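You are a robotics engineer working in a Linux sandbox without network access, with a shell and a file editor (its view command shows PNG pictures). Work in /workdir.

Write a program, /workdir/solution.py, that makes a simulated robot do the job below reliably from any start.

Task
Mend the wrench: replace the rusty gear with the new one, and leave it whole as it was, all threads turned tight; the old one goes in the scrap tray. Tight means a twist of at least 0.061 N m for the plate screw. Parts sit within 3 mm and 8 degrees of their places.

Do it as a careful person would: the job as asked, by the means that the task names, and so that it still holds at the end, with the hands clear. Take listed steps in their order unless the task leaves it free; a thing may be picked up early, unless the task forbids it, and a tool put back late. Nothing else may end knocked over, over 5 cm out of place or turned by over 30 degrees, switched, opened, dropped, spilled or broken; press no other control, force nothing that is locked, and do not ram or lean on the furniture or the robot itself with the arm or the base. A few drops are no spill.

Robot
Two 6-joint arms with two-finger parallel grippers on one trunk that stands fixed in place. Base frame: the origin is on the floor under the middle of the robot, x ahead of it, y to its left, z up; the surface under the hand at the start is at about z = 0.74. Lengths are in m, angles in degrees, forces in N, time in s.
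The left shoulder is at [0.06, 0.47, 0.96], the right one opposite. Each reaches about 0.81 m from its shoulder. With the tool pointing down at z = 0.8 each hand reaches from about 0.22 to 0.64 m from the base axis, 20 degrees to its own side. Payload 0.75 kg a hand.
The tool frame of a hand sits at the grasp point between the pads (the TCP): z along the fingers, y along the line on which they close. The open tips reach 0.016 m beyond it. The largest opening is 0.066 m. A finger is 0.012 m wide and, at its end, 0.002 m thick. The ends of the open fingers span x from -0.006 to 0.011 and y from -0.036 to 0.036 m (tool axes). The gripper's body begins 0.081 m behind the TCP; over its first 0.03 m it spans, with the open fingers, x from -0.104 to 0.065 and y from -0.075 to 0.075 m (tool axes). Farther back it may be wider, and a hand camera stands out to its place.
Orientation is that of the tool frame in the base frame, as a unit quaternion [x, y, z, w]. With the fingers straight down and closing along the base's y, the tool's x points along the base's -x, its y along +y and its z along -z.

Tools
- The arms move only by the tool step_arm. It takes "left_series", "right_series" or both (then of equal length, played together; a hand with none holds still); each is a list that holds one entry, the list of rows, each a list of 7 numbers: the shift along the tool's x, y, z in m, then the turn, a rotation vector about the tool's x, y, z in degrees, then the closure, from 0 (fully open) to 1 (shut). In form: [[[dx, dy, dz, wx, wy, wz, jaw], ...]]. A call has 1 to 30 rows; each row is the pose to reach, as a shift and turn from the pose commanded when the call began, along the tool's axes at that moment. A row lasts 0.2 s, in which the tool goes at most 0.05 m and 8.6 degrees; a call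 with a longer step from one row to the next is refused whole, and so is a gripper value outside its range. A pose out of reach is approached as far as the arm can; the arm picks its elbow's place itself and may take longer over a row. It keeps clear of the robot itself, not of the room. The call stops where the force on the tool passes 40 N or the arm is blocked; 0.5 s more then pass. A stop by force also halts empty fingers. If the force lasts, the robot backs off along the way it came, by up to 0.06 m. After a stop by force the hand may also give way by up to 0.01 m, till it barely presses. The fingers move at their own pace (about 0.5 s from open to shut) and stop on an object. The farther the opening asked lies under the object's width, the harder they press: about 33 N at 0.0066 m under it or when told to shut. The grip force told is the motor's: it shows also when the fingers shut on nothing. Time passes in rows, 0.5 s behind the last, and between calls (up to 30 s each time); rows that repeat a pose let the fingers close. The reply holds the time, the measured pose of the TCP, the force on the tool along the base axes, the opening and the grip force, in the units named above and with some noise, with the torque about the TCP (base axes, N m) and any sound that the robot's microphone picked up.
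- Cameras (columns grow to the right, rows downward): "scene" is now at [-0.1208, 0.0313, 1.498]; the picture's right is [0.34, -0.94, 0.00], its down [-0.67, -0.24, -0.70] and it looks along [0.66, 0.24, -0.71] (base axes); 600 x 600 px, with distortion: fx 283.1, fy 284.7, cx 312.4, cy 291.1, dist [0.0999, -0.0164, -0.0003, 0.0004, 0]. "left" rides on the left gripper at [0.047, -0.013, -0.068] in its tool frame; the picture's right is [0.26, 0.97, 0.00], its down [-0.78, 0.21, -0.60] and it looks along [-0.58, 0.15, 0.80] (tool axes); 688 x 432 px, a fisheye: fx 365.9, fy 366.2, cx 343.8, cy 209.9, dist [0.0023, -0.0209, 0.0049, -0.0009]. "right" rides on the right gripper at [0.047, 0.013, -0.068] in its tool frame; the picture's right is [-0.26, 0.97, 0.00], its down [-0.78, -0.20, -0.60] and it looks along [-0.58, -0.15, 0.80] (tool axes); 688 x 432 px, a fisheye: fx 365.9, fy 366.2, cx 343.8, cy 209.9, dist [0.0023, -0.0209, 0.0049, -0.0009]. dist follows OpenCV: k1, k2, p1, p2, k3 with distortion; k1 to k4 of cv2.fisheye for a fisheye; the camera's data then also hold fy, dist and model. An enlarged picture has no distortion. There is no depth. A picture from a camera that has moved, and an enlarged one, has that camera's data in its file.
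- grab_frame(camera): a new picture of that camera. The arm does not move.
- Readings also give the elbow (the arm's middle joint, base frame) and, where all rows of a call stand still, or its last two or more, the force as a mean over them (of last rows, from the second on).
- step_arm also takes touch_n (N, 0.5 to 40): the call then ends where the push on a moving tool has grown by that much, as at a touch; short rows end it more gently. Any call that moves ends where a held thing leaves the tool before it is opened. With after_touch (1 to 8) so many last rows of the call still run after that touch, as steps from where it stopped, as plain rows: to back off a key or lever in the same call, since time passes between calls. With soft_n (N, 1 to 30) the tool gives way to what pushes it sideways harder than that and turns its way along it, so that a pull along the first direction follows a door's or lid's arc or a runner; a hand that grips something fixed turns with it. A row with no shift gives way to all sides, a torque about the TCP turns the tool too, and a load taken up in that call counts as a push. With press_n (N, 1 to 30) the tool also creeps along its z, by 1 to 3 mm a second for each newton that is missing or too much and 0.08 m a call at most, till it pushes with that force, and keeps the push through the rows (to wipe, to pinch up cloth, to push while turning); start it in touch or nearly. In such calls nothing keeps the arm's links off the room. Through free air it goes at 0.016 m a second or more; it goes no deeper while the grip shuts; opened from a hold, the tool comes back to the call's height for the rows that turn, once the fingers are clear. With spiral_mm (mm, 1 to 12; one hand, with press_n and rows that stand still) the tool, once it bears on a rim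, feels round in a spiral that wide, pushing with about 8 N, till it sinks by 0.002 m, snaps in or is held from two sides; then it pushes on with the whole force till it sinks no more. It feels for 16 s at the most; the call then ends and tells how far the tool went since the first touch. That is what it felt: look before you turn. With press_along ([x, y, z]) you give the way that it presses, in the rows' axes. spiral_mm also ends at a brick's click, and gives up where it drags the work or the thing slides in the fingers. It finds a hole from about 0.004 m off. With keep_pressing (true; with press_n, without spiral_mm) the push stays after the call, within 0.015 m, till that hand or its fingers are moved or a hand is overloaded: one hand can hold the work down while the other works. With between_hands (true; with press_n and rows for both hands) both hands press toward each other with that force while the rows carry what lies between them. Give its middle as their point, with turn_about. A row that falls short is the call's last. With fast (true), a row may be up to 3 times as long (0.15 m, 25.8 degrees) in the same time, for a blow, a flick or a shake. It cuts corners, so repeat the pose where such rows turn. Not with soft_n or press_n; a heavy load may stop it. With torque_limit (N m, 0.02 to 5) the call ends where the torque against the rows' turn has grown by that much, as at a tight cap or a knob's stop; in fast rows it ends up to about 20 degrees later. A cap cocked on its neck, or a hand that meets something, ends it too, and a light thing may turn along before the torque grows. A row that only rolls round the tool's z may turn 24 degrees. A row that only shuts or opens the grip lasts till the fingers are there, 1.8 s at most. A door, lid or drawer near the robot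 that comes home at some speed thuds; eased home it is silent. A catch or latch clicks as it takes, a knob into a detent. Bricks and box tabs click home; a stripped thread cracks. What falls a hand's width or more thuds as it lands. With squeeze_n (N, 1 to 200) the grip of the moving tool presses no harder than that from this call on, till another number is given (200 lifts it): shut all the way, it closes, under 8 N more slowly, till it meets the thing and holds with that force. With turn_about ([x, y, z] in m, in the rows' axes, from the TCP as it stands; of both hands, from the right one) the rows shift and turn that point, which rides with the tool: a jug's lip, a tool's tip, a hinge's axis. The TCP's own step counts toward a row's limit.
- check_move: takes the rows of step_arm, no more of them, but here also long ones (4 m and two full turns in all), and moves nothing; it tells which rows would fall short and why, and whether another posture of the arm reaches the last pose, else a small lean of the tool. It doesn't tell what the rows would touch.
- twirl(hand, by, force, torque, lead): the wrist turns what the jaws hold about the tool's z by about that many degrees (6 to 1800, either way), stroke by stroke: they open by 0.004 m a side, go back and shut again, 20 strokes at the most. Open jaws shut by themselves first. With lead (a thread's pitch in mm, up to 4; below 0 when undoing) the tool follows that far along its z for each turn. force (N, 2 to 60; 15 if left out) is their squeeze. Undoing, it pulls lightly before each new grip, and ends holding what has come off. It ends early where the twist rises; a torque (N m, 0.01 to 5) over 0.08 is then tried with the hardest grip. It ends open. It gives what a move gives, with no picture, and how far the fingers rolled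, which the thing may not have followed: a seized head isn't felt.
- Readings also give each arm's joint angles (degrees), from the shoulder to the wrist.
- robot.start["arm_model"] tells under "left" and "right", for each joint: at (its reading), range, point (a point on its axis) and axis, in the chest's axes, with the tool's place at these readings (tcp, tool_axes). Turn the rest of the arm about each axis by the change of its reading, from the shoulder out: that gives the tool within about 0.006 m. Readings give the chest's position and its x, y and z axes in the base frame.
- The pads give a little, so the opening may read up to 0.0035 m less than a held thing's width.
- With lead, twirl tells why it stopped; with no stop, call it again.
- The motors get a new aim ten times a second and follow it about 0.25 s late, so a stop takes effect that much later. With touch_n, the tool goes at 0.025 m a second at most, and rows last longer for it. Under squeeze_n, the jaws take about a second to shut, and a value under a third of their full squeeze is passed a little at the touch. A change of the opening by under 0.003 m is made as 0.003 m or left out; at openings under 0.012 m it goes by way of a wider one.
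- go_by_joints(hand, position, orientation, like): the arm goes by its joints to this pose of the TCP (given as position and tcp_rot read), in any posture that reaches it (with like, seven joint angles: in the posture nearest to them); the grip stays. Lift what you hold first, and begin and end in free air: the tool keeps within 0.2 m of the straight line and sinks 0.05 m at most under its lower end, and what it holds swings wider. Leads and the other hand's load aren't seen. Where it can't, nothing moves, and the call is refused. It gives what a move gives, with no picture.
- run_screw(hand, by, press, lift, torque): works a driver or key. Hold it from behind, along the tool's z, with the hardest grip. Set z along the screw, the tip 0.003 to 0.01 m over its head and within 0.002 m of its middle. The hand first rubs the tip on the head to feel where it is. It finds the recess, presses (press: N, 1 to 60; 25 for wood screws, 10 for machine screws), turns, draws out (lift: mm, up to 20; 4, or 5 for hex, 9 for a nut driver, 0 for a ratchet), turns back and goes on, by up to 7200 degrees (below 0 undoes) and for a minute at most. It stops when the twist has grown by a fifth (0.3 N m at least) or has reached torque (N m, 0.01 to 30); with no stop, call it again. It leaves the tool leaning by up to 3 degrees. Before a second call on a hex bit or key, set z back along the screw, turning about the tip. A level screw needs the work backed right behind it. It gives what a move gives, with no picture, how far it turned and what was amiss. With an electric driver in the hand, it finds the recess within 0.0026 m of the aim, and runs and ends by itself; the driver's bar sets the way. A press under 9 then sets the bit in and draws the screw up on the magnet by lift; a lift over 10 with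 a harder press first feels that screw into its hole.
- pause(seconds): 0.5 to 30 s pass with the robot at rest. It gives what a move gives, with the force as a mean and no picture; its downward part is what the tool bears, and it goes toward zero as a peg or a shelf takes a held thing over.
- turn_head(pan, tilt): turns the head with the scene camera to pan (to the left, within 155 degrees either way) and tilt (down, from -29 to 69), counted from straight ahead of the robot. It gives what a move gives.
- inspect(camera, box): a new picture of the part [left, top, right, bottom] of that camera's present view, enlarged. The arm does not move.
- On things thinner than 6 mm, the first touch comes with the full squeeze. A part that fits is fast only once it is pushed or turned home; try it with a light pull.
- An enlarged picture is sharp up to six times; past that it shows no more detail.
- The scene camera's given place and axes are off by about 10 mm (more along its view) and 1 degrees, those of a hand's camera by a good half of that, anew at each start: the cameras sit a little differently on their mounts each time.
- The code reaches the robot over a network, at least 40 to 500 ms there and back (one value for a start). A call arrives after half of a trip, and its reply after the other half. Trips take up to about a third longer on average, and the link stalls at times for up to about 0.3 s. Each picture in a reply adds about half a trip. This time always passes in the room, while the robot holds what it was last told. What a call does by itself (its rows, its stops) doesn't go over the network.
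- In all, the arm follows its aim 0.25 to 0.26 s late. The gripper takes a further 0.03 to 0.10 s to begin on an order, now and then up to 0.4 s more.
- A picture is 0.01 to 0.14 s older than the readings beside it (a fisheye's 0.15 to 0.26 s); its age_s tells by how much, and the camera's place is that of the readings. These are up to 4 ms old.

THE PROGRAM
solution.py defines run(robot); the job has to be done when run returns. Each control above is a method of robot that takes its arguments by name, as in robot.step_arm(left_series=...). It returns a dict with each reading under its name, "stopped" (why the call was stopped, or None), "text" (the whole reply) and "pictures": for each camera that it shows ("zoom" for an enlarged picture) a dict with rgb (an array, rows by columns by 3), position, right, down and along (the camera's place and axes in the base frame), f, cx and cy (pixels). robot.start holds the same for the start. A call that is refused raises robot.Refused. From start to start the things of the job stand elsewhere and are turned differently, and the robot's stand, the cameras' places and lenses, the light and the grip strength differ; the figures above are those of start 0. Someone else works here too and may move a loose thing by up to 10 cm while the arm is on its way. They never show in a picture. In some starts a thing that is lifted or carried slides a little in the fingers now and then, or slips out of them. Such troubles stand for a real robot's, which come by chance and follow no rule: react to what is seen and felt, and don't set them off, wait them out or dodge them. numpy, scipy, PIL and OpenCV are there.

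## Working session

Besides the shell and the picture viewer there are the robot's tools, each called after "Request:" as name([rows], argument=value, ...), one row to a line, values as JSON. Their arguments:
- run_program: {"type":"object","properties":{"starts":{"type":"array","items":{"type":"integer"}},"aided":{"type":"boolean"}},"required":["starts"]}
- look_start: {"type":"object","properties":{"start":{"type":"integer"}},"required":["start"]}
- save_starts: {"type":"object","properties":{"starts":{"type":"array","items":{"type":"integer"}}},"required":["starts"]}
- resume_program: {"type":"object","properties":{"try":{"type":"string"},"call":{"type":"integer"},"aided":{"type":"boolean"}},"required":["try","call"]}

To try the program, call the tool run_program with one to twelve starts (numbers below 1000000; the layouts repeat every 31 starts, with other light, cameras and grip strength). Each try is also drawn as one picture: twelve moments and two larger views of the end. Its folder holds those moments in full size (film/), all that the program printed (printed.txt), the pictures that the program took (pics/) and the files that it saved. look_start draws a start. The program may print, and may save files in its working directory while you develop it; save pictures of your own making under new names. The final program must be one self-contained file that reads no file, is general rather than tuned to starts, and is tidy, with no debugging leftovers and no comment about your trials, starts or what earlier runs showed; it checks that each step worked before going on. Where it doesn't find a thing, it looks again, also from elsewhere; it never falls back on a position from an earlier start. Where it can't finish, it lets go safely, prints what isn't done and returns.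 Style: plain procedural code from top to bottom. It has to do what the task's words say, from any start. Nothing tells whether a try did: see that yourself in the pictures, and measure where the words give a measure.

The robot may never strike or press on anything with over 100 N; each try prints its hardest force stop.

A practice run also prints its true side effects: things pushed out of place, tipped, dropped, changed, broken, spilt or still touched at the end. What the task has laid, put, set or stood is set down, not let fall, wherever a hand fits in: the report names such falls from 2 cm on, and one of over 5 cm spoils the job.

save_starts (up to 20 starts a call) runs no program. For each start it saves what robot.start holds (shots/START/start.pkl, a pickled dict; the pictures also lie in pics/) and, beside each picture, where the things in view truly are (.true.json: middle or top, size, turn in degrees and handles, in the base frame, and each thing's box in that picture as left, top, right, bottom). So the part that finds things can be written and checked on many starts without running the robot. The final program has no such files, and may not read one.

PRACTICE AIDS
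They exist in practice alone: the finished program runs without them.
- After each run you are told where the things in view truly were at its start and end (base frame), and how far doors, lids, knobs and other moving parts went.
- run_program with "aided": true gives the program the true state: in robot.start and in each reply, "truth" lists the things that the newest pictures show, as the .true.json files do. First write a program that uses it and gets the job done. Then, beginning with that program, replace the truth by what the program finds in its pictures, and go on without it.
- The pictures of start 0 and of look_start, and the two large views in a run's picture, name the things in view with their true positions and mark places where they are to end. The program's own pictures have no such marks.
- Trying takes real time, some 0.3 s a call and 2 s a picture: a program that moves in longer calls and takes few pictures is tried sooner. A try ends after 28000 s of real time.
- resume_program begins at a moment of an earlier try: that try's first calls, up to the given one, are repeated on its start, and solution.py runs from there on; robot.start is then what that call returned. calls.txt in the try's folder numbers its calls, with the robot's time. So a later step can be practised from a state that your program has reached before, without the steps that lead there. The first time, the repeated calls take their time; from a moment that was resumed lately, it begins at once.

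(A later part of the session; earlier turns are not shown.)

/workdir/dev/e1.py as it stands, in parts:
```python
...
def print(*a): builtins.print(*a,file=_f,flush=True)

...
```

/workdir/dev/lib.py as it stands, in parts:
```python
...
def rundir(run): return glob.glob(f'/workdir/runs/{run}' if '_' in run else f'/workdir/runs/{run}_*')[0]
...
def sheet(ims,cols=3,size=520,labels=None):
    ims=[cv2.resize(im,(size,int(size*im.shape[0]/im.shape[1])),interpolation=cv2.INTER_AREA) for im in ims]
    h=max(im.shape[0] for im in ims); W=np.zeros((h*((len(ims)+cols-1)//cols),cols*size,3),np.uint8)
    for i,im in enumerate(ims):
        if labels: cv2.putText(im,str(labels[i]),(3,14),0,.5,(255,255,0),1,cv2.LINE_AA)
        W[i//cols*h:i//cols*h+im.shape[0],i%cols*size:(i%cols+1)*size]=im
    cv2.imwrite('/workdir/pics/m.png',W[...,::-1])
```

```bash
cd /workdir && cat src/f_arm.py src/g_eye.py src/h_job.py
```

```text
# ---------------------------------------------------------------- the robot and its errors
# cell.errors holds the left arm's joint offsets and sag, its camera's mount and the board's pose.

cell = SimpleNamespace()
OFFSET, SAG, MOUNT, PLACE = (slice(i, i + 6) for i in (0, 6, 12, 18))
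ERROR_SIZES = np.r_[np.array([2, 2, 2, 2.5, 2, 2.5, 0.01, 1, 1, 1, 1, 0.01]) * DEG,
                    np.full(3, 6 * MM), np.full(3, 0.7 * DEG), np.full(3, 15 * MM), np.array([0.1, 0.1, 1.5]) * DEG]
LAG_RISING = np.array([0.37, 0.2, 0.85, 0.5, -0.1, 0.45]) * DEG
LAG_FALLING = np.array([-0.37, -1.6, -0.35, 0.0, -0.85, -0.45]) * DEG
WRIST_LAG = np.array([[-0.5, -1.0, -0.3], [1.0, 0.1, 0.3]]) * DEG
LAG_PER_NEWTON = np.array([0, 0.1, 0.075, 0, 0, 0]) * DEG
JOINT_EASE = np.array([0.15, 20, 0.4, 20, 20, 20]) * DEG
WIDEST = 0.066
TIPS = UP * 16 * MM
DOWN = frame(axes=np.diag([-1.0, 1.0, -1.0]))


class Unfinished(Exception):
    """A step that did not work."""


def order(control, **arguments):
    cell.reading = getattr(cell.robot, control)(**arguments)
    return cell.reading


def read_pose(hand="left"):
    return frame(cell.reading[hand + "_position"], Rotation.from_quat(cell.reading[hand + "_tcp_rot"]).as_matrix())


def read_angles(hand="left"):
    """The joint readings, their rounding mended with the reading of the tool's pose."""
    angles = np.array(cell.reading[hand + "_joint angles"])[JOINTS] * DEG
    pose, jacobian = forward(cell.arms[hand], angles)
    weighted = jacobian.T * np.repeat([100, 1], 3)
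    return angles + np.linalg.solve(weighted @ jacobian + np.eye(6), weighted @ gap(read_pose(hand), pose))


def opening():
    return cell.reading["left_width"]


def board_pose():
    return nudged(cell.board, cell.errors[PLACE])


def mount_pose():
    return nudged(cell.mount, cell.errors[MOUNT])


def weight_levers(angles):
    pose, jacobian = forward(cell.arms["left"], angles)
    return jacobian[2] + np.cross(jacobian[3:].T, pose[:3, :3] @ [-0.01, 0, -0.12])[:, 2]


def true_angles(angles):
    return angles + cell.errors[OFFSET] + cell.errors[SAG] * weight_levers(angles)


def tool_pose(angles=None):
    """Where the left tool truly is, in the board's frame."""
    angles = read_angles() if angles is None else angles
    return inverse(board_pose()) @ forward(cell.arms["left"], true_angles(angles))[0]


def angles_at(goal, near):
    """The joint readings that put the left tool at this pose in the board's frame."""
    angles = angles_for(cell.arms["left"], board_pose() @ goal, near)
    return 2 * angles - true_angles(angles)


def moved_over(lever):
    """Turns a step of a rigid body at one point into its step at the point that lies lever from there."""
    matrix = np.eye(6)
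    matrix[:3, 3:] = np.cross(lever, np.eye(3))
    return matrix


def camera_model(angles):
    """The hand camera's pose in the board's frame (in the tool's, without angles) and its slopes by the errors."""
    slopes = np.zeros((6, len(ERROR_SIZES)))
    if angles is None:
        slopes[:, MOUNT] = np.eye(6)
        return mount_pose(), slopes
    tool, jacobian = forward(cell.arms["left"], true_angles(angles))
    camera, board = tool @ mount_pose(), board_pose()
    slopes[:, OFFSET] = moved_over(camera[:3, 3] - tool[:3, 3]) @ jacobian
    slopes[:, SAG] = slopes[:, OFFSET] * weight_levers(angles)
    slopes[:, MOUNT] = np.kron(np.eye(2), tool[:3, :3])
    slopes[:, PLACE] = -moved_over(camera[:3, 3] - board[:3, 3])
    return inverse(board) @ camera, np.kron(np.eye(2), board[:3, :3].T) @ slopes


def calibrate(angles, camera):
    """Add a sighting of the hand camera's pose, and fit the errors to all sightings so far."""
    weight = np.linalg.inv(camera["doubt"] + (spread(0.05, 0.02) if angles is None else spread(0.15, 0.05)))
    cell.sightings.append((angles, camera["pose"], weight))
    for round_ in range(4):
        normal = np.diag(ERROR_SIZES ** -2.0)
        pull = -normal @ cell.errors
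        for angles, pose, weight in cell.sightings:
            expected, slopes = camera_model(angles)
            miss = gap(pose, expected)
            trust = 1 / (1 + miss @ weight @ miss / 25) if round_ else 1
            normal += trust * slopes.T @ weight @ slopes
            pull += trust * slopes.T @ weight @ miss
        cell.error_doubt = np.linalg.inv(normal)
        cell.errors = cell.errors + cell.error_doubt @ pull


# ---------------------------------------------------------------- where things are
# cell.places gives for each thing what it is on (None for the table) and its pose there.

def place_of(name):
    if name in (None, "hand"):
        return tool_pose() if name else frame()
    on, pose = cell.places[name]
    return place_of(on) @ pose


def bottom_of(name):
    """The hand, or the lowest thing of the pile that this one is part of."""
    return bottom_of(cell.places[name][0]) if name != "hand" and cell.places[name][0] else name


def attach(name, on):
    cell.places[name] = (on, inverse(place_of(on)) @ place_of(name))


def seat_of(name):
    return place_of(SEATS[name][0]) @ frame(SEATS[name][1])


# ---------------------------------------------------------------- moving

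def upright(place, yaw):
    return frame(place) @ yawed(yaw) @ DOWN


def raised(pose, height):
    return frame(UP * height) @ pose


def send(hand, poses, width=None, hold=0):
    """Command these poses of the base frame in turn; returns why the arm stopped, or None."""
    if width is not None:
        cell.jaw[hand] = 1 - width / WIDEST
    path, last = [], cell.command[hand]
    for pose in poses + poses[-1:] * hold:
        step = gap(pose, last)
        count = int(max(np.linalg.norm(step[:3]) / 0.045, np.linalg.norm(step[3:]) / (8.3 * DEG))) + 1
        path += [nudged(last, step * (i + 1) / count) for i in range(count)]
        last = pose
    for first in range(0, len(path), 20):
        steps = [inverse(cell.command[hand]) @ pose for pose in path[first:first + 20]]
        rows = [[*map(float, np.r_[step[:3, 3], turn_vector(step) / DEG, cell.jaw[hand]])] for step in steps]
        if order("step_arm", **{hand + "_series": [rows]})["stopped"]:
            cell.command[hand] = read_pose(hand)
            break
        cell.command[hand] = path[first:first + 20][-1]
    return cell.reading["stopped"]


def set_jaws(width):
    send("left", [cell.command["left"]], width)


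def roll(degrees, width, **options):
    """Set the jaws, then roll the left wrist; a positive roll tightens a screw."""
    cell.jaw["left"] = 1 - width / WIDEST
    turns = np.r_[np.linspace(0, degrees, int(abs(degrees) / 23.9) + 2), degrees]
    stopped = order("step_arm", left_series=[[[0, 0, 0, 0, 0, float(t), cell.jaw["left"]] for t in turns]], **options)["stopped"]
    cell.command["left"] = read_pose() if stopped else cell.command["left"] @ yawed(degrees)
    return stopped


def roll_for(goal):
    """The wrist's roll at this pose of the tool in the board's frame."""
    arm, goal = cell.arms["left"], board_pose() @ goal
    out = goal[:3, 3] - arm["point"][0]
    return np.angle(-(goal[0, 0] + 1j * goal[1, 0]) / (out[0] + 1j * out[1])) - cell.errors[OFFSET][5]


def glide(goal, width=None):
    """Move the left tool straight to a pose in the board's frame, allowing for the joints' friction."""
    angles = read_angles()
    lag = angles_for(cell.arms["left"], cell.command["left"], angles) - angles
    start = tool_pose(angles)
    step = gap(goal, start)
    yaw = turn_vector(goal @ inverse(start))[2]
    yaw += 2 * np.pi * np.round((roll_for(goal) - angles[5] - yaw) / (2 * np.pi))
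    step[3:] = turn_vector(yawed(-yaw / DEG) @ goal @ inverse(start))
    count = int(max(np.linalg.norm(step[:3]) / 0.025, abs(yaw) / (7.5 * DEG), np.linalg.norm(step[3:]) / (5 * DEG))) + 1
    poses = []
    for part in np.r_[np.arange(1, count), count - 0.25, count] / count:
        pose = nudged(nudged(start, step * part), np.r_[0, 0, 0, 0, 0, yaw * part])
        before, angles = angles, angles_at(pose, angles)
        share = np.clip(np.abs(angles - before) / (0.3 * DEG), 0, 1)
        lag += share * np.where(angles > before, np.maximum(LAG_RISING - lag, 0), np.minimum(LAG_FALLING - lag, 0))
        poses.append(forward(cell.arms["left"], angles + lag)[0])
    return send("left", poses, width, hold=1)


def miss(goal):
    """The step from the tool to the goal, taken at the fingertips or at the foot of what they hold."""
    return gap(goal @ frame(cell.point), tool_pose() @ frame(cell.point))


def steer(goal, rise, force=0.0):
    """One small step: the tool rises (or sinks) by so much, presses down harder by force, and makes for the goal's axis.

    The wrist does most of the sideways work and the shoulder the height, since the big joints stick.
    """
    arm, angles = cell.arms["left"], read_angles()
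    lag = angles_for(arm, cell.command["left"], angles) - angles
    step = miss(goal)
    step[2] = rise
    tool, jacobian = forward(arm, true_angles(angles))
    jacobian = np.kron(np.eye(2), board_pose()[:3, :3].T) @ moved_over(tool[:3, :3] @ cell.point) @ jacobian
    weighted = jacobian.T @ np.linalg.inv(spread(0.1, 0.5))
    change = np.linalg.solve(weighted @ jacobian + np.diag(JOINT_EASE ** -2.0), weighted @ step)
    cell.wrist_lag = np.clip(0.7 * cell.wrist_lag + 0.3 * lag[3:], *WRIST_LAG)
    lag[3:] = cell.wrist_lag
    if rise:
        lag[1] = min(lag[1], -1.5 * DEG) if rise > 0 else max(lag[1], -0.25 * DEG)
    send("left", [forward(arm, angles + change + lag + force * LAG_PER_NEWTON)[0]], hold=2)


def push():
    """The upward force that the left hand reads, the joints' friction included."""
    return cell.reading.get("left_mean force", cell.reading["left_contact_force"])[2]


def lower(goal, force=5.5, pace=3 * MM):
    """Sink along the goal's axis; returns whether the tool got there before it met something."""
    for _ in range(40):
        left = -miss(goal)[2]
        if left < 0.5 * MM:
            return True
        steer(goal, -np.clip(left / 2, min(left, pace), 4 * pace))
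        if push() > force:
            break
    return False


def lift(goal, pace=8 * MM):
    """Rise along the goal's axis; returns whether the tool got there without pulling hard."""
    for _ in range(20):
        if miss(goal)[2] < 0:
            return True
        steer(goal, min(pace, miss(goal)[2] + 2 * MM))
        if push() < -35:
            break
    return False


# ---------------------------------------------------------------- looking

def enlarged(name, picture, camera, point, radius):
    """An enlarged picture of what lies within the radius round a point."""
    seen = carry(inverse(camera), point)
    size = np.array(picture["rgb"].shape[1::-1])
    half = np.clip(picture["f"] * radius / np.linalg.norm(seen), size[0] / 12, size[1] / 2 - 1)
    middle = np.clip(project(picture, seen), half, size - half)
    return cell.robot.inspect(camera=name, box=[int(v) for v in (*(middle - half), *(middle + half))])["pictures"]["zoom"]


def from_above(picture, camera, points):
    """The colours that the picture shows at a grid of points."""
    pixels = project(picture, carry(inverse(camera), points)).astype(np.float32)
    return cv2.remap(cv2.GaussianBlur(picture["rgb"], (0, 0), 0.8), pixels, None, cv2.INTER_LINEAR).astype(float) + 3


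def grid(x0, x1, y0, y1, z, pitch):
    return np.stack(np.broadcast_arrays(np.arange(x0, x1, pitch)[:, None], np.arange(y0, y1, pitch), z), -1)


def is_mat(colours):
    red, green, blue = np.moveaxis(colours, -1, 0)
    return (blue > 1.3 * red) & (green > 1.1 * red) & (blue > 40)


def is_red(colours):
    red, green, blue = np.moveaxis(colours, -1, 0)
    return (red > 2.2 * green) & (green < 1.35 * blue) & (red > 60)


def blobs(mask, least=1):
    """The mask's connected parts, largest first."""
    count, labels, stats, _ = cv2.connectedComponentsWithStats(mask.astype(np.uint8))
    return [labels == i for i in sorted(range(1, count), key=lambda i: -stats[i, 4]) if stats[i, 4] >= least]


def thing(shape, on, pose, doubt=None):
    return {"shape": shape, "on": on, "pose": pose, "doubt": spread(0, 0) if doubt is None else doubt}


def flat(shift_mm, turn_deg):
    """The doubt of a thing that can only slide and turn on a level top."""
    return spread([shift_mm, shift_mm, 0], [0, 0, turn_deg])


def known_things(doubts):
    """The board, the wrench, what is held, and the loose things that have a doubt."""
    names = [n for n in cell.places if bottom_of(n) in ("board", "body", "hand", *doubts)]
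    return {n: thing(SHAPES[n], *cell.places[n], doubts.get(n)) for n in names}


def finger_things(on, outlined):
    return {f"finger {side}": thing([part if outlined else {**part, **piece()} for part in shape],
                                    on, frame([0, side * opening() / 2, 0])) for side, shape in FINGERS.items()}


def find_board():
    """Find the board in the scene camera; returns its rough pose in the base frame, or None."""
    picture = cell.robot.grab_frame(camera="scene")["pictures"]["scene"]
    camera = told_camera(picture)
    points = grid(0.1, 0.9, -0.7, 0.7, 0.75, 3 * MM)
    for mat in blobs(is_mat(from_above(picture, camera, points)), 8000)[:2]:
        middle, sides, angle = cv2.minAreaRect(points[mat][:, :2].astype(np.float32))
        yaw = (angle + 90 * (sides[0] > sides[1]) + 90) % 180 - 90
        close = enlarged("scene", picture, camera, [*middle, 0.75], 0.4)
        for half_turn in (0, 180):
            board = frame([*middle, 0.75]) @ yawed(yaw + half_turn) @ frame([*-MAT_EDGE.mean(0), 0])
            things = {"camera": thing([], None, inverse(board) @ camera, spread(12, 0.8)), **known_things({})}
            result = fit([close], things)
            if result["board"]["share"] > 0.6:
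                cell.scene_camera = result["camera"]["pose"]
                return camera @ inverse(cell.scene_camera)
    return None


def look_at_fingers():
    picture = cell.robot.grab_frame(camera="left")["pictures"]["left"]
    camera, slopes = camera_model(None)
    fingers = finger_things(None, True)
    doubt = slopes @ cell.error_doubt @ slopes.T + spread(1, 0.3)
    result = fit([picture], {"camera": thing([], None, camera, doubt), **fingers})
    seen = min(result[name]["share"] for name in fingers) > 0.6
    if seen:
        calibrate(None, result["camera"])
    return seen


def take_pictures(point=None, radius=0.05):
    """The hand camera's view, also enlarged round a point."""
    cell.pictures = [cell.robot.grab_frame(camera="left")["pictures"]["left"]]
    if point is not None:
        cell.pictures.append(enlarged("left", cell.pictures[0], camera_model(read_angles())[0], point, radius))


def read_pictures(doubts):
    """Fit the known things to the hand camera's last pictures; doubts tells how far off their places may be."""
    camera, slopes = camera_model(read_angles())
    return fit(cell.pictures, {"camera": thing([], None, camera, slopes @ cell.error_doubt @ slopes.T + spread(0.5, 0.15)),
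                               "hand": thing([], "camera", inverse(mount_pose())),
                               **finger_things("hand", False), **known_things(doubts)})


def look(point=None, radius=0.05, doubts=None):
    """Look, and correct the arm's errors and the things' places. Returns the names of the things recognised."""
    doubts = {"body": flat(0.7, 0.25), **(doubts or {})}
    take_pictures(point, radius)
    result = read_pictures(doubts)
    seen = [name for name in cell.places if name in result and result[name]["share"] > 0.55]
    if "board" in seen and result["board"]["shown"] > 100:
        calibrate(read_angles(), result["camera"])
    for name in set(doubts) & {"body", *seen}:
        cell.places[name] = (cell.places[name][0], result[name]["pose"])
    return seen


# ---------------------------------------------------------------- the job

def wake(robot):
    cell.robot, cell.reading = robot, robot.start
    cell.arms = {hand: arm_of(robot.start, hand) for hand in ("left", "right")}
    cell.command = {hand: read_pose(hand) for hand in cell.arms}
    cell.jaw = {hand: 0.0 for hand in cell.arms}
    cell.mount = inverse(read_pose()) @ told_camera(robot.start["pictures"]["left"])
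    cell.errors, cell.error_doubt, cell.sightings = 0 * ERROR_SIZES, np.diag(ERROR_SIZES ** 2), []
    cell.wrist_lag, cell.point = WRIST_LAG.mean(0), TIPS
    cell.places = {"board": (None, frame()), "body": (None, frame())}
    cell.places.update({name: (on, frame(place)) for name, (on, place) in SEATS.items() if name != "new gear"})
```

```bash
cd /workdir && cat src_v1/h_job.py; cat dev/devkit.py dev/mk.py dev/x10.py
```

```text
# ---------------------------------------------------------------- the job

def wake(robot):
    cell.robot, cell.reading = robot, robot.start
    cell.arms = {hand: arm_of(robot.start, hand) for hand in ("left", "right")}
    cell.command = {hand: read_pose(hand) for hand in cell.arms}
    cell.jaw = {hand: 0.0 for hand in cell.arms}
    cell.mount = inverse(read_pose()) @ told_camera(robot.start["pictures"]["left"])
    cell.errors, cell.error_doubt, cell.sightings = 0 * ERROR_SIZES, np.diag(ERROR_SIZES ** 2), []
    cell.shapes = {"board": BOARD, "body": BODY, "plate": PLATE, "lever": LEVER, "rusty": gear(RUST)}
    cell.poses = {"board": frame(), "body": frame(), "plate": frame(UP * BODY_TOP),
                  "lever": frame(STEM + UP * PLATE_TOP), "rusty": frame(UP * 6 * MM)}
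    cell.held = []


def survey():
    for hand, side in (("right", -1), ("left", 1)):
        send(hand, [upright([0.27, 0.42 * side, 1.0], 0)])
    order("turn_head", pan=0, tilt=52)
    board = find_board()
    if board is None:
        raise Unfinished("the work board was not found")
    cell.board = frame(board[:3, 3], turn(UP * turn_vector(board)[2]))
    glide(upright([0, 0.02, 0.17], 0), width=0.05, hold=1)
    look_at_fingers()
    look()
    for place, yaw in (([0.01, 0.0, 0.11], 0), ([0, 0.0, 0.11], -80), ([-0.01, 0.02, 0.14], -160), ([0, 0.06, 0.15], -80), ([0, -0.02, 0.10], 90)):
        glide(upright(place, yaw), width=0.066, hold=1)
        look([0, -0.015, 0.02], 0.07)


# ================================================================ development only
import pickle, builtins, time, os
np.set_printoptions(precision=2, suppress=True, linewidth=220)
_f = open('log.txt', 'w')
U6 = np.repeat([MM, DEG], 3)
DEV = SimpleNamespace(calls=0, n=0, verbose=True, truth=None, keep=True, last=-1)
def log(*a): builtins.print('[%d]' % DEV.calls, *a, file=_f, flush=True)
def p6(T, ref=None): return (gap(T, frame() if ref is None else ref) / U6).round(2)
def t6(T):
    P = T @ DOWN; yaw = np.arctan2(P[1, 0], P[0, 0]) / DEG
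    return np.r_[p6(P @ yawed(-yaw))[:5], round(yaw, 1)]
def _dots(im, uv, col, r=.8):
    for u in uv:
        if np.all(np.abs(u) < 5000): cv2.circle(im, (int(u[0]*16), int(u[1]*16)), int(r*16), col, -1, cv2.LINE_AA, 4)
def fitted(things, res):
    T = {n: {**t, 'pose': res[n]['pose']} for n, t in things.items()}
    return poses_after(T, {n: np.zeros((6, 1)) for n in T}, np.zeros(1))[0]
def overlay(pic, things, res):
    im = (255*(pic['rgb']/255.)**.7).astype(np.uint8)
    poses = fitted(things, res)
    bl = [(t['shape'], poses[n]) for n, t in things.items()]
    for n, t in things.items():
        s = samples_in_view(pic, poses['camera'], t['shape'], poses[n], bl)
        if s:
            o, st = edge_candidates(pic['rgb'].astype(np.float32), s['pixels'], s['normals'], s['look'], 5)
            ok = (st*np.exp(-.5*o**2)).max(1) > .2
            _dots(im, s['pixels'][ok], (0, 255, 0)); _dots(im, s['pixels'][~ok], (255, 0, 255))
    return im
_fit = fit
def fit(pictures, things):
    t0 = time.process_time(); result = _fit(pictures, things); t0 = time.process_time() - t0
    if not DEV.verbose: return result
    cam, prior = result['camera']['pose'], things['camera']['pose']
    at = frame([0, 0, .12])
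    log('fit %.1fs' % t0, 'cam', p6(cam @ at, prior @ at), ' '.join('%s %d%%/%d' % (n, 100*r['share'], r['shown']) for n, r in result.items() if r['shown']))
    for n, t in things.items():
        if t['doubt'].any() and n != 'camera' and result[n]['shown']:
            P = result[n]['pose']
            log('    ', n, 'on', t['on'], p6(DOWN @ P if t['on'] == 'hand' else P), 'sd', np.sqrt(np.diag(result[n]['doubt'])) / U6)
    if DEV.keep:
        DEV.n = DEV.n + 1 if DEV.last == DEV.calls else 0; DEV.last = DEV.calls
        if DEV.n == 0: pickle.dump(pictures, open('pic_%04d.pkl' % DEV.calls, 'wb'))
        pickle.dump(dict(result=result, things={n: {k: v for k, v in t.items() if k != 'shape'} for n, t in things.items()}), open('fit_%04d_%d.pkl' % (DEV.calls, DEV.n), 'wb'))
    return result
def _logged(f):
    def g(*a, **k):
        r = f(*a, **k); state(f.__name__ + (' miss %s' % (miss(a[0])[:3] / MM).round(1) if f.__name__ in ('steer', 'glide') else '')); return r
    return g
steer, glide, roll, set_jaws = map(_logged, (steer, glide, roll, set_jaws))
class Spy:
    def __init__(self, robot): self.r = robot; self.start = robot.start; self.Refused = robot.Refused
    def __getattr__(self, name):
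        def f(**kw):
            r = getattr(self.r, name)(**kw); DEV.calls += 1
            if r.get('truth'): DEV.truth = r['truth']
            extra = [l for l in r['text'].split('\n') if l and not l.startswith(('t:', 'left_', 'right_', 'chest', 'head pan', 'stops so far', 'stopped in', 'left joints allow', 'right joints allow'))]
            if 'left_position' in r and (r['stopped'] or extra): log(name, 'STOP' if r['stopped'] else '', r['stopped'], extra)
            return r
        return f
def state(tag=''):
    r = cell.reading; q = read_angles()
    log(tag, 't', r['t'], 'tool', t6(tool_pose()), 'lag', (angles_for(cell.arms['left'], cell.command['left'], q) - q) / DEG, 'F', r.get('left_mean force', r['left_contact_force']), 'T', r['left_wrist_torque'], 'w', r['left_width'], r['left_finger_force'])
def checkpoint(name):
    d = {k: v for k, v in vars(cell).items() if k not in ('robot', 'reading', 'pictures')}
    d['reading'] = {k: v for k, v in cell.reading.items() if k != 'pictures'}
    pickle.dump((DEV.calls, d), open('cp_%s.pkl' % name, 'wb')); log('CHECKPOINT', name)
def restore(robot):
    robot = Spy(robot); blob = BLOBS[min(BLOBS, key=lambda t: abs(t - robot.start['t']))]
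    import base64, zlib
    DEV.calls, d = pickle.loads(zlib.decompress(base64.b64decode(blob))); vars(cell).update(d); cell.robot = robot; cell.point = getattr(cell, 'point', TIPS)
def truth(names=None, cam='scene'):
    r = cell.robot.grab_frame(camera=cam); T = r.get('truth')
    if isinstance(T, dict): T = T.get('things', T)
    for t in T or []:
        if 'centre' in t and (names is None or any(n in t['name'] for n in names)): log('   truth', t['name'], t['centre'], t['yaw'], t['tilt'], t['foot_top_z'])
def snap(point=None, radius=.03):
    p = cell.robot.grab_frame(camera='left')['pictures']['left']
    if point is not None: enlarged('left', p, camera_model(read_angles())[0], point, radius)
import sys,glob,base64,zlib,pickle
# usage: mk.py experiment.py [checkpoint.pkl ...]
src=''.join(open(f).read() for f in sorted(glob.glob('/workdir/src/*.py')))
src+=open('/workdir/dev/devkit.py').read()
B={}
for f in sys.argv[2:]:
    b=open(f,'rb').read(); n,d=pickle.loads(b); print(f,'resume at call',n,'t',d['reading']['t'])
    B[d['reading']['t']]=base64.b64encode(zlib.compress(b)).decode()
src+='BLOBS = %r\n'%B
src+=open(sys.argv[1]).read()
open('/workdir/solution.py','w').write(src); compile(src,'s','exec')
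def port():
    cell.wrist_lag=WRIST_LAG.mean(0)
    cell.places = {"board": (None, frame()), "body": (None, frame([-.0005,.0003,0]))}
    cell.places.update({name: (on, frame(place)) for name, (on, place) in SEATS.items() if name != "new gear"})
    cell.places['lever']=(None,frame([0,.1,0])@yawed(-90))
def gripdoubt(name):
    M=moved_over(cell.places[name][1][:3,3]-TIPS); return M@spread([1,.2,1],[.4,2,1])@M.T
def views():
    for p,yaw in (([0,-.035,.085],-90),([0,0,.088],-90),([0,-.045,.085],0),([0,-.065,.08],90)):
        glide(upright(p,yaw),width=.066); look([0,-.04,.03],.04)
def drop_in():
    set_jaws(.046); g=lambda h: raised(place_of('plate')@upright([0,0,.022],90)@frame([-.003,0,0]),h*MM)
    lift(g(12)); look([0,-.02,.03],.055,{'plate':flat(.5,.5)}); lower(g(0)); set_jaws(0); attach('plate','hand'); cell.point=cell.places['plate'][1][:3,3]
    def at(h,off=(0,0,0)): return seat_of('plate')@frame([off[0]*MM,off[1]*MM,h*MM])@yawed(off[2])@inverse(cell.places['plate'][1])
    lift(at(11))
    for off in ((0,0,0),(-.7,0,0),(.7,0,.5),(0,.8,0),(0,-.8,0),(-.7,0,-1),(0,0,0)):
        lift(at(11)); log('TRIAL',off)
        look([0,-.025,.04],.05,{'plate':gripdoubt('plate'),'pawl':flat(.5,1)})
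        lower(at(9,off)); lower(at(4,off)); truth(['screw'],'left')
        lower(at(-1,off),force=4.5); truth(['screw'],'left')
        for a in (2,-4,2): roll(a,0)
        truth(['screw'],'left')
        for d in ((0,1.5),(0,-1.5),(1.5,0),(-1.5,0),(0,0)): steer(at(0,(*d,0)),0)
        truth(['screw'],'left')
def torque():
    set_jaws(.046); lift(raised(tool_pose(),.03)); views()
    s=place_of('far screw')[:3,3]
    at=lambda z: upright([s[0],s[1],z*MM],110)@frame([-.0015,0,0])
    glide(at(75),width=.018); lower(at(52))
    def stroke(z,**o):
        if read_angles()[5]<2.5: roll((read_angles()[5]-roll_for(at(0)))/DEG,.016)
        for i in range(3):
            m=miss(at(z))
            if np.hypot(*m[:2])<.8*MM and abs(m[2])<MM: break
            steer(at(z),m[2] if abs(m[2])>MM else 0)
        return roll(320,0,**o)
    for i in range(11):
        if stroke(max(52-.35*i,49.7),torque_limit=.05): break
    truth(['screw'],'left')
    for T in (.07,.09,.11,.14,.18,.25):
        log('LIMIT',T); stroke(49.7,torque_limit=T); truth(['screw'],'left')
    roll(-30,0,torque_limit=.07); truth(['screw'],'left')
    for k in range(2):
        roll((read_angles()[5]-roll_for(at(0)))/DEG,.016); set_jaws(0)
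        try: order('step_arm',left_series=[[[0,0,0,0,0,t,1] for t in range(0,321,64)]],fast=True); cell.command['left']=cell.command['left']@yawed(320); state('fast')
        except Exception as e: log(e); roll(320,0)
        truth(['screw'],'left')
    set_jaws(.02); lift(raised(tool_pose(),.03)); views()
    checkpoint('tight')
    P=board_pose()@upright([0,0,.12],0)
    order('go_by_joints',hand='left',position=list(map(float,P[:3,3])),orientation=list(map(float,Rotation.from_matrix(P[:3,:3]).as_quat()))); cell.command['left']=P; state('gbj')
    set_jaws(.05)
    lift(upright([0,0,.14],0)); lower(upright([0,0,.1],0))
def run(robot):
    restore(robot); port(); drop_in(); torque()
```

View /workdir/start0/pics/000_scene.png

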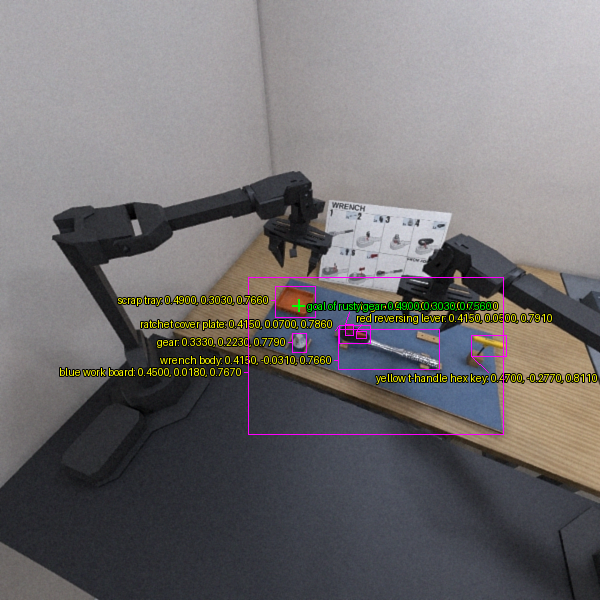

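View /workdir/start0/pics/000_left.png

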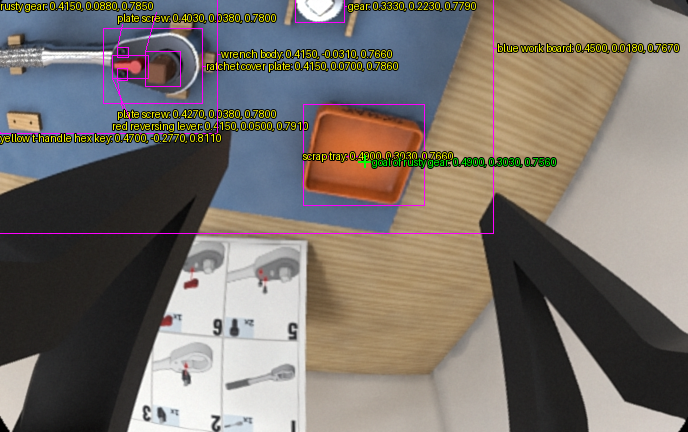

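```bash
cd /workdir && ls runs runs/020_start3 | head -80; cat dev/lib.py dev/ov.py dev/mont.py; cat runs/020_start3/printed.txt | head -30
```

```text
runs:
003_start0
004_start0
005_start0
005_start1
005_start3
006_start0
006_start1
006_start3
007_start0
008_start3
009_start3
010_start3
011_start3
012_start3
013_start3
014_start3
015_start3
016_start3
017_start3
018_start3
019_start3
020_start3

runs/020_start3:
calls.txt
cp_tight.pkl
film
film.png
fit_0334_0.pkl
fit_0344_0.pkl
fit_0368_0.pkl
fit_0388_0.pkl
fit_0410_0.pkl
fit_0436_0.pkl
fit_0460_0.pkl
fit_0486_0.pkl
fit_0516_0.pkl
fit_0519_0.pkl
fit_0522_0.pkl
fit_0525_0.pkl
fit_0672_0.pkl
fit_0675_0.pkl
fit_0678_0.pkl
fit_0681_0.pkl
log.txt
pic_0334.pkl
pic_0344.pkl
pic_0368.pkl
pic_0388.pkl
pic_0410.pkl
pic_0436.pkl
pic_0460.pkl
pic_0486.pkl
pic_0516.pkl
pic_0519.pkl
pic_0522.pkl
pic_0525.pkl
pic_0672.pkl
pic_0675.pkl
pic_0678.pkl
pic_0681.pkl
pics
printed.txt
solution.py
import sys,pickle,json,time,glob
for f in sorted(glob.glob('/workdir/src/*.py')): exec(compile(open(f).read(),f,'exec'))
import os; os.chdir('/tmp'); exec(open('/workdir/dev/devkit.py').read()); os.chdir('/workdir')
sys.path.insert(0,'/workdir/dev')
from geo import save,tile,dots,loadpic
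np.set_printoptions(precision=2, suppress=True, linewidth=200)
def log(*a): print(*a)
DEV.keep=False
def oldfit(run,n): return pickle.load(open(glob.glob(f'/workdir/runs/{run}*/fit_{n:04d}.pkl')[0],'rb'))
def rect(pic,cam,pose,z,x0,x1,y0,y1,res=.1,step=5):
    P=grid(x0*MM,x1*MM,y0*MM,y1*MM,z*MM,res*MM)
    uv=project(pic,carry(inverse(cam)@pose,P)).astype(np.float32)
    im=cv2.remap((255*(pic['rgb']/255.)**.6).astype(np.uint8),uv,None,cv2.INTER_CUBIC)
    for x in range(int(np.ceil(x0/step))*step,int(x1),step):
        for y in range(int(np.ceil(y0/step))*step,int(y1),step):
            dots(im,[np.array([(y-y0)/res,(x-x0)/res])],(255,255,0) if x==0 or y%25==0 else (0,255,0),1)
    return im

def rundir(run): return glob.glob(f'/workdir/runs/{run}' if '_' in run else f'/workdir/runs/{run}_*')[0]
def loadfit(run,n,k=0):
    d=pickle.load(open(f'{rundir(run)}/fit_{n:04d}_{k}.pkl','rb')); d['pictures']=pickle.load(open(f'{rundir(run)}/pic_{n:04d}.pkl','rb'))
    for name,t in d['things'].items():
        if name.startswith('finger'):
            t['shape']=[p if t['on'] is None else {**p,**piece()} for p in FINGERS[int(name.split()[1])]]
        else: t['shape']=SHAPES.get(name,[])
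    return d
def loadcp(run,name):
    n,d=pickle.load(open(f'{rundir(run)}/cp_{name}.pkl','rb')); vars(cell).update(d)
def sheet(ims,cols=3,size=520,labels=None):
    ims=[cv2.resize(im,(size,int(size*im.shape[0]/im.shape[1])),interpolation=cv2.INTER_AREA) for im in ims]
    h=max(im.shape[0] for im in ims); W=np.zeros((h*((len(ims)+cols-1)//cols),cols*size,3),np.uint8)
    for i,im in enumerate(ims):
        if labels: cv2.putText(im,str(labels[i]),(3,14),0,.5,(255,255,0),1,cv2.LINE_AA)
        W[i//cols*h:i//cols*h+im.shape[0],i%cols*size:(i%cols+1)*size]=im
    cv2.imwrite('/workdir/pics/m.png',W[...,::-1])
exec(open('/workdir/dev/lib.py').read())
# ov.py cols size run:call[:k[:pic]] ...   (r prefix = refit)
ims=[]; run=None
for a in sys.argv[3:]:
    if '_' in a: run=a; continue
    re=a.startswith('r'); p=[int(v) for v in a.lstrip('r').split(':')]+[0,-1][a.count(':'):]
    d=loadfit(run,p[0],p[1]); res=fit(d['pictures'],d['things']) if re else d['result']
    ims.append((run+' '+a,overlay(d['pictures'][p[2]],d['things'],res)))
sheet([i for _,i in ims],int(sys.argv[1]),int(sys.argv[2]),[l for l,_ in ims])
import sys
from PIL import Image, ImageDraw
# usage: mont.py cols size files...
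cols=int(sys.argv[1]); sz=int(sys.argv[2]); fs=sys.argv[3:]
ims=[Image.open(f).convert('RGB') for f in fs]
ims=[im.resize((sz,int(sz*im.size[1]/im.size[0])),Image.LANCZOS) for im in ims]
h=max(im.size[1] for im in ims)
W=Image.new('RGB',(cols*sz,h*((len(ims)+cols-1)//cols)))
for i,(im,f) in enumerate(zip(ims,fs)):
    ImageDraw.Draw(im).text((3,3),f.split('/')[-1][:-4],fill=(255,255,0))
    W.paste(im,((i%cols)*sz,(i//cols)*h))
W.save('/workdir/pics/m.png')
```

```bash
cd /workdir && ls shots/3 shots/3/pics; python3 -c "
import json
d=json.load(open('shots/3/pics/'+[f for f in __import__('os').listdir('shots/3/pics') if 'scene.true' in f][0]))
print(json.dumps(d)[:6000])
"
```

```text
shots/3:
pics
start.pkl

shots/3/pics:
000_left.json
000_left.png
000_left.true.json
000_right.json
000_right.png
000_right.true.json
000_scene.json
000_scene.png
000_scene.true.json
{"time_s": 0.0, "things": [{"name": "gear", "centre": [0.324, 0.042, 0.779], "size": [0.043, 0.043, 0.055], "yaw": 132.0, "tilt": 0, "foot_top_z": [0.752, 0.807], "box": [353, 289, 367, 305]}, {"name": "ratchet cover plate", "centre": [0.415, 0.07, 0.786], "size": [0.096, 0.06, 0.012], "yaw": -90.0, "tilt": 0, "foot_top_z": [0.78, 0.792], "box": [349, 264, 375, 280]}, {"name": "plate screw", "centre": [0.403, 0.038, 0.78], "size": [0.008, 0.008, 0.017], "yaw": -90.0, "tilt": 0, "foot_top_z": [0.772, 0.789]}, {"name": "plate screw", "centre": [0.427, 0.038, 0.78], "size": [0.008, 0.008, 0.017], "yaw": -90.0, "tilt": 0, "foot_top_z": [0.772, 0.789]}, {"name": "red reversing lever", "centre": [0.415, 0.05, 0.791], "size": [0.032, 0.014, 0.013], "yaw": -90.0, "tilt": 0, "foot_top_z": [0.784, 0.797], "box": [363, 269, 373, 276]}, {"name": "rusty gear", "centre": [0.415, 0.088, 0.785], "size": [0.043, 0.043, 0.055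], "yaw": -90.0, "tilt": 0, "foot_top_z": [0.758, 0.813], "box": [354, 263, 362, 272]}, {"name": "scrap tray", "top": [0.49, 0.303, 0.756], "size": [0.1, 0.086], "yaw": -90.0}, {"name": "wrench body", "centre": [0.415, -0.031, 0.766], "size": [0.302, 0.064, 0.028], "yaw": -90.0, "tilt": 0, "foot_top_z": [0.752, 0.78], "box": [347, 265, 436, 304]}, {"name": "blue work board", "centre": [0.45, 0.018, 0.767], "size": [0.72, 0.32, 0.054], "yaw": -90.0, "tilt": 0, "foot_top_z": [0.74, 0.794], "box": [270, 217, 491, 358]}, {"name": "yellow t-handle hex key", "centre": [0.47, -0.277, 0.811], "size": [0.076, 0.015, 0.111], "yaw": -90.0, "tilt": 0, "foot_top_z": [0.756, 0.867], "box": [470, 276, 501, 294]}, {"name": "scrap tray", "centre": [0.49, 0.303, 0.766], "size": [0.115, 0.1, 0.028], "yaw": -90.0, "tilt": 0, "foot_top_z": [0.752, 0.78], "box": [293, 226, 329, 255]}, {"name": "wrench leaflet", "centre": [0.747, -0.021, 0.873], "size": [0.42, 0.193, 0.265], "yaw": -84.0, "tilt": 0, "foot_top_z": [0.74, 1.005], "box": [352, 140, 509, 258]}]}
```

```bash
cd /workdir && grep -n "TRIAL\|truth\|plate on" runs/020_start3/log.txt | cut -c1-170 | head -90; ls runs/016_start3/*.pkl runs/015_start3/*.pkl runs/017_start3/*.pkl runs/018_start3/*.pkl runs/019_start3/*.pkl | grep pic_ | tr '\n' ' '
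```

```text
6:[334]      plate on body [-0.45  0.76 28.    0.    0.   -0.37] sd [0.08 0.09 0.   0.   0.   0.16]
15:[342] TRIAL (0, 0, 0)
19:[344]      plate on hand [ -3.68   0.28 -21.43   0.9   -0.66 -90.09] sd [0.04 0.06 0.1  0.3  0.21 0.12]
25:[350]    truth plate screw [0.401, 0.039, 0.788] 9.0 19 [0.778, 0.798]
26:[350]    truth plate screw [0.426, 0.038, 0.785] -158.0 0 [0.777, 0.794]
29:[353]    truth plate screw [0.404, 0.04, 0.785] -12.0 26 [0.775, 0.795]
30:[353]    truth plate screw [0.427, 0.038, 0.785] -158.0 0 [0.777, 0.794]
34:[357]    truth plate screw [0.404, 0.04, 0.785] -12.0 24 [0.775, 0.795]
35:[357]    truth plate screw [0.427, 0.038, 0.785] -158.0 0 [0.777, 0.794]
41:[363]    truth plate screw [0.404, 0.04, 0.785] -11.0 25 [0.775, 0.795]
42:[363]    truth plate screw [0.427, 0.038, 0.785] -158.0 0 [0.777, 0.794]
46:[366] TRIAL (-0.7, 0, 0)
50:[368]      plate on hand [ -2.91   0.25 -21.18   8.11  -8.59 -90.04] sd [0.06 0.06 0.1  0.33 0.29 0.11]
53:[371]    truth plate screw [0.402, 0.039, 0.785] 4.0 0 [0.777, 0.794]
54:[371]    truth plate screw [0.426, 0.039, 0.785] -154.0 0 [0.777, 0.794]
56:[373]    truth plate screw [0.402, 0.039, 0.785] 4.0 0 [0.777, 0.794]
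57:[373]    truth plate screw [0.426, 0.039, 0.785] -154.0 0 [0.777, 0.794]
61:[377]    truth plate screw [0.403, 0.039, 0.785] 3.0 0 [0.777, 0.794]
62:[377]    truth plate screw [0.427, 0.039, 0.785] -151.0 0 [0.777, 0.794]
68:[383]    truth plate screw [0.403, 0.039, 0.785] 3.0 0 [0.777, 0.794]
69:[383]    truth plate screw [0.427, 0.039, 0.785] -151.0 0 [0.777, 0.794]
73:[386] TRIAL (0.7, 0, 0.5)
77:[388]      plate on hand [ -2.21   0.05 -21.25   7.97  -8.82 -90.62] sd [0.07 0.06 0.1  0.33 0.32 0.12]
82:[393]    truth plate screw [0.406, 0.04, 0.788] 6.0 28 [0.778, 0.798]
83:[393]    truth plate screw [0.431, 0.039, 0.788] -103.0 27 [0.778, 0.798]
86:[396]    truth plate screw [0.405, 0.042, 0.788] 6.0 40 [0.778, 0.797]
87:[396]    truth plate screw [0.432, 0.038, 0.787] -103.0 41 [0.777, 0.798]
91:[400]    truth plate screw [0.405, 0.041, 0.787] 6.0 40 [0.778, 0.797]
92:[400]    truth plate screw [0.432, 0.037, 0.787] -103.0 41 [0.777, 0.798]
98:[406]    truth plate screw [0.405, 0.041, 0.788] 5.0 40 [0.778, 0.797]
99:[406]    truth plate screw [0.432, 0.037, 0.787] -104.0 41 [0.777, 0.798]
102:[408] TRIAL (0, 0.8, 0)
105:[410]      plate on hand [ -3.37  -0.05 -21.17   8.47  -9.32 -87.16] sd [0.09 0.07 0.1  0.34 0.31 0.14]
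111:[416]    truth plate screw [0.403, 0.043, 0.792] 2.0 41 [0.783, 0.801]
112:[416]    truth plate screw [0.43, 0.037, 0.792] -107.0 40 [0.782, 0.803]
118:[422]    truth plate screw [0.403, 0.043, 0.788] 2.0 40 [0.778, 0.797]
119:[422]    truth plate screw [0.429, 0.037, 0.787] -107.0 41 [0.777, 0.798]
123:[426]    truth plate screw [0.403, 0.043, 0.788] 2.0 40 [0.778, 0.797]
124:[426]    truth plate screw [0.43, 0.037, 0.787] -107.0 41 [0.777, 0.798]
130:[432]    truth plate screw [0.403, 0.043, 0.787] 2.0 40 [0.778, 0.797]
131:[432]    truth plate screw [0.429, 0.037, 0.787] -108.0 41 [0.777, 0.798]
134:[434] TRIAL (0, -0.8, 0)
136:[436]      plate on hand [ -3.03   0.05 -21.27   9.47 -10.48 -87.24] sd [0.08 0.06 0.11 0.34 0.37 0.14]
142:[442]    truth plate screw [0.402, 0.042, 0.792] 2.0 41 [0.783, 0.801]
143:[442]    truth plate screw [0.429, 0.036, 0.792] -107.0 41 [0.782, 0.802]
147:[446]    truth plate screw [0.402, 0.042, 0.788] 2.0 40 [0.779, 0.797]
148:[446]    truth plate screw [0.428, 0.036, 0.788] -107.0 42 [0.777, 0.798]
152:[450]    truth plate screw [0.402, 0.042, 0.788] 2.0 40 [0.779, 0.797]
153:[450]    truth plate screw [0.428, 0.036, 0.788] -107.0 42 [0.777, 0.798]
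159:[456]    truth plate screw [0.401, 0.042, 0.787] 2.0 40 [0.778, 0.797]
160:[456]    truth plate screw [0.428, 0.036, 0.787] -108.0 42 [0.777, 0.798]
163:[458] TRIAL (-0.7, 0, -1)
166:[460]      plate on hand [ -2.83   0.06 -21.27   9.92 -11.07 -87.13] sd [0.08 0.06 0.11 0.34 0.37 0.14]
173:[467]    truth plate screw [0.401, 0.043, 0.792] 1.0 41 [0.783, 0.801]
174:[467]    truth plate screw [0.427, 0.036, 0.792] -108.0 41 [0.782, 0.803]
178:[471]    truth plate screw [0.401, 0.043, 0.788] 1.0 40 [0.779, 0.797]
179:[471]    truth plate screw [0.427, 0.036, 0.788] -108.0 42 [0.778, 0.798]
183:[475]    truth plate screw [0.401, 0.043, 0.788] 1.0 40 [0.779, 0.797]
184:[475]    truth plate screw [0.427, 0.036, 0.788] -108.0 42 [0.777, 0.798]
190:[481]    truth plate screw [0.401, 0.042, 0.788] 1.0 40 [0.779, 0.797]
191:[481]    truth plate screw [0.428, 0.036, 0.787] -108.0 42 [0.777, 0.798]
195:[484] TRIAL (0, 0, 0)
197:[486]      plate on hand [ -2.71   0.11 -21.26  10.57 -11.76 -86.97] sd [0.07 0.06 0.11 0.34 0.38 0.14]
204:[493]    truth plate screw [0.402, 0.043, 0.792] 2.0 40 [0.783, 0.801]
205:[493]    truth plate screw [0.428, 0.037, 0.792] -107.0 41 [0.782, 0.802]
208:[496]    truth plate screw [0.402, 0.043, 0.788] 2.0 40 [0.779, 0.797]
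209:[496]    truth plate screw [0.428, 0.037, 0.788] -107.0 41 [0.778, 0.798]
213:[500]    truth plate screw [0.402, 0.043, 0.787] 2.0 40 [0.778, 0.797]
214:[500]    truth plate screw [0.428, 0.037, 0.787] -107.0 42 [0.777, 0.798]
220:[506]    truth plate screw [0.401, 0.043, 0.787] 2.0 40 [0.778, 0.797]
221:[506]    truth plate screw [0.428, 0.037, 0.787] -107.0 42 [0.777, 0.798]
335:[621]    truth plate screw [0.402, 0.043, 0.787] 2.0 40 [0.778, 0.797]
336:[621]    truth plate screw [0.428, 0.037, 0.787] -106.0 40 [0.777, 0.798]
343:[627]    truth plate screw [0.402, 0.043, 0.787] 2.0 40 [0.778, 0.797]
344:[627]    truth plate screw [0.428, 0.037, 0.787] -106.0 40 [0.777, 0.798]
351:[633]    truth plate screw [0.402, 0.043, 0.787] 2.0 40 [0.778, 0.797]
352:[633]    truth plate screw [0.428, 0.037, 0.787] -106.0 40 [0.777, 0.798]
359:[639]    truth plate screw [0.402, 0.043, 0.787] 2.0 40 [0.778, 0.797]
360:[639]    truth plate screw [0.428, 0.037, 0.787] -106.0 40 [0.777, 0.798]
367:[645]    truth plate screw [0.402, 0.043, 0.787] 2.0 40 [0.778, 0.797]
368:[645]    truth plate screw [0.428, 0.037, 0.787] -106.0 40 [0.777, 0.798]
375:[651]    truth plate screw [0.402, 0.043, 0.787] 2.0 40 [0.778, 0.797]
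376:[651]    truth plate screw [0.428, 0.037, 0.787] -106.0 40 [0.777, 0.798]
383:[657]    truth plate screw [0.402, 0.043, 0.787] 2.0 40 [0.778, 0.797]
384:[657]    truth plate screw [0.428, 0.037, 0.787] -106.0 40 [0.777, 0.798]
386:[659]    truth plate screw [0.402, 0.043, 0.787] 2.0 40 [0.778, 0.797]
387:[659]    truth plate screw [0.428, 0.037, 0.787] -106.0 40 [0.777, 0.798]
392:[663]    truth plate screw [0.402, 0.043, 0.787] 2.0 40 [0.778, 0.797]
393:[663]    truth plate screw [0.428, 0.037, 0.787] -106.0 40 [0.777, 0.798]
398:[667]    truth plate screw [0.402, 0.043, 0.787] 2.0 40 [0.778, 0.797]
runs/017_start3/pic_0373.pkl runs/017_start3/pic_0376.pkl runs/017_start3/pic_0393.pkl runs/017_start3/pic_0410.pkl runs/017_start3/pic_0427.pkl runs/017_start3/pic_0444.pkl runs/017_start3/pic_0462.pkl runs/017_start3/pic_0479.pkl runs/018_start3/pic_0444.pkl runs/018_start3/pic_0447.pkl runs/018_start3/pic_0450.pkl runs/018_start3/pic_0453.pkl runs/018_start3/pic_0532.pkl runs/018_start3/pic_0535.pkl runs/018_start3/pic_0538.pkl runs/018_start3/pic_0541.pkl runs/018_start3/pic_0546.pkl runs/018_start3/pic_0556.pkl runs/018_start3/pic_0564.pkl runs/018_start3/pic_0577.pkl runs/018_start3/pic_0591.pkl ls: cannot access 'runs/019_start3/*.pkl': No such file or directory
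```

```bash
cd /workdir && cat > dev/t15.py <<'E'
exec(open('/workdir/dev/lib.py').read())
ims=[];L=[]
for a in sys.argv[3:]:
    if '_' in a: run=a; continue
    P=pickle.load(open(f'{rundir(run)}/pic_{int(a):04d}.pkl','rb'))[-1]
    ims.append((255*(P['rgb']/255.)**.6).astype(np.uint8)); L.append(run+' '+a+' f%d'%P['f'])
sheet(ims,int(sys.argv[1]),int(sys.argv[2]),L)
E
python3 dev/t15.py 2 700 020_start3 516 519 522 525
```

```text
(no output)
```

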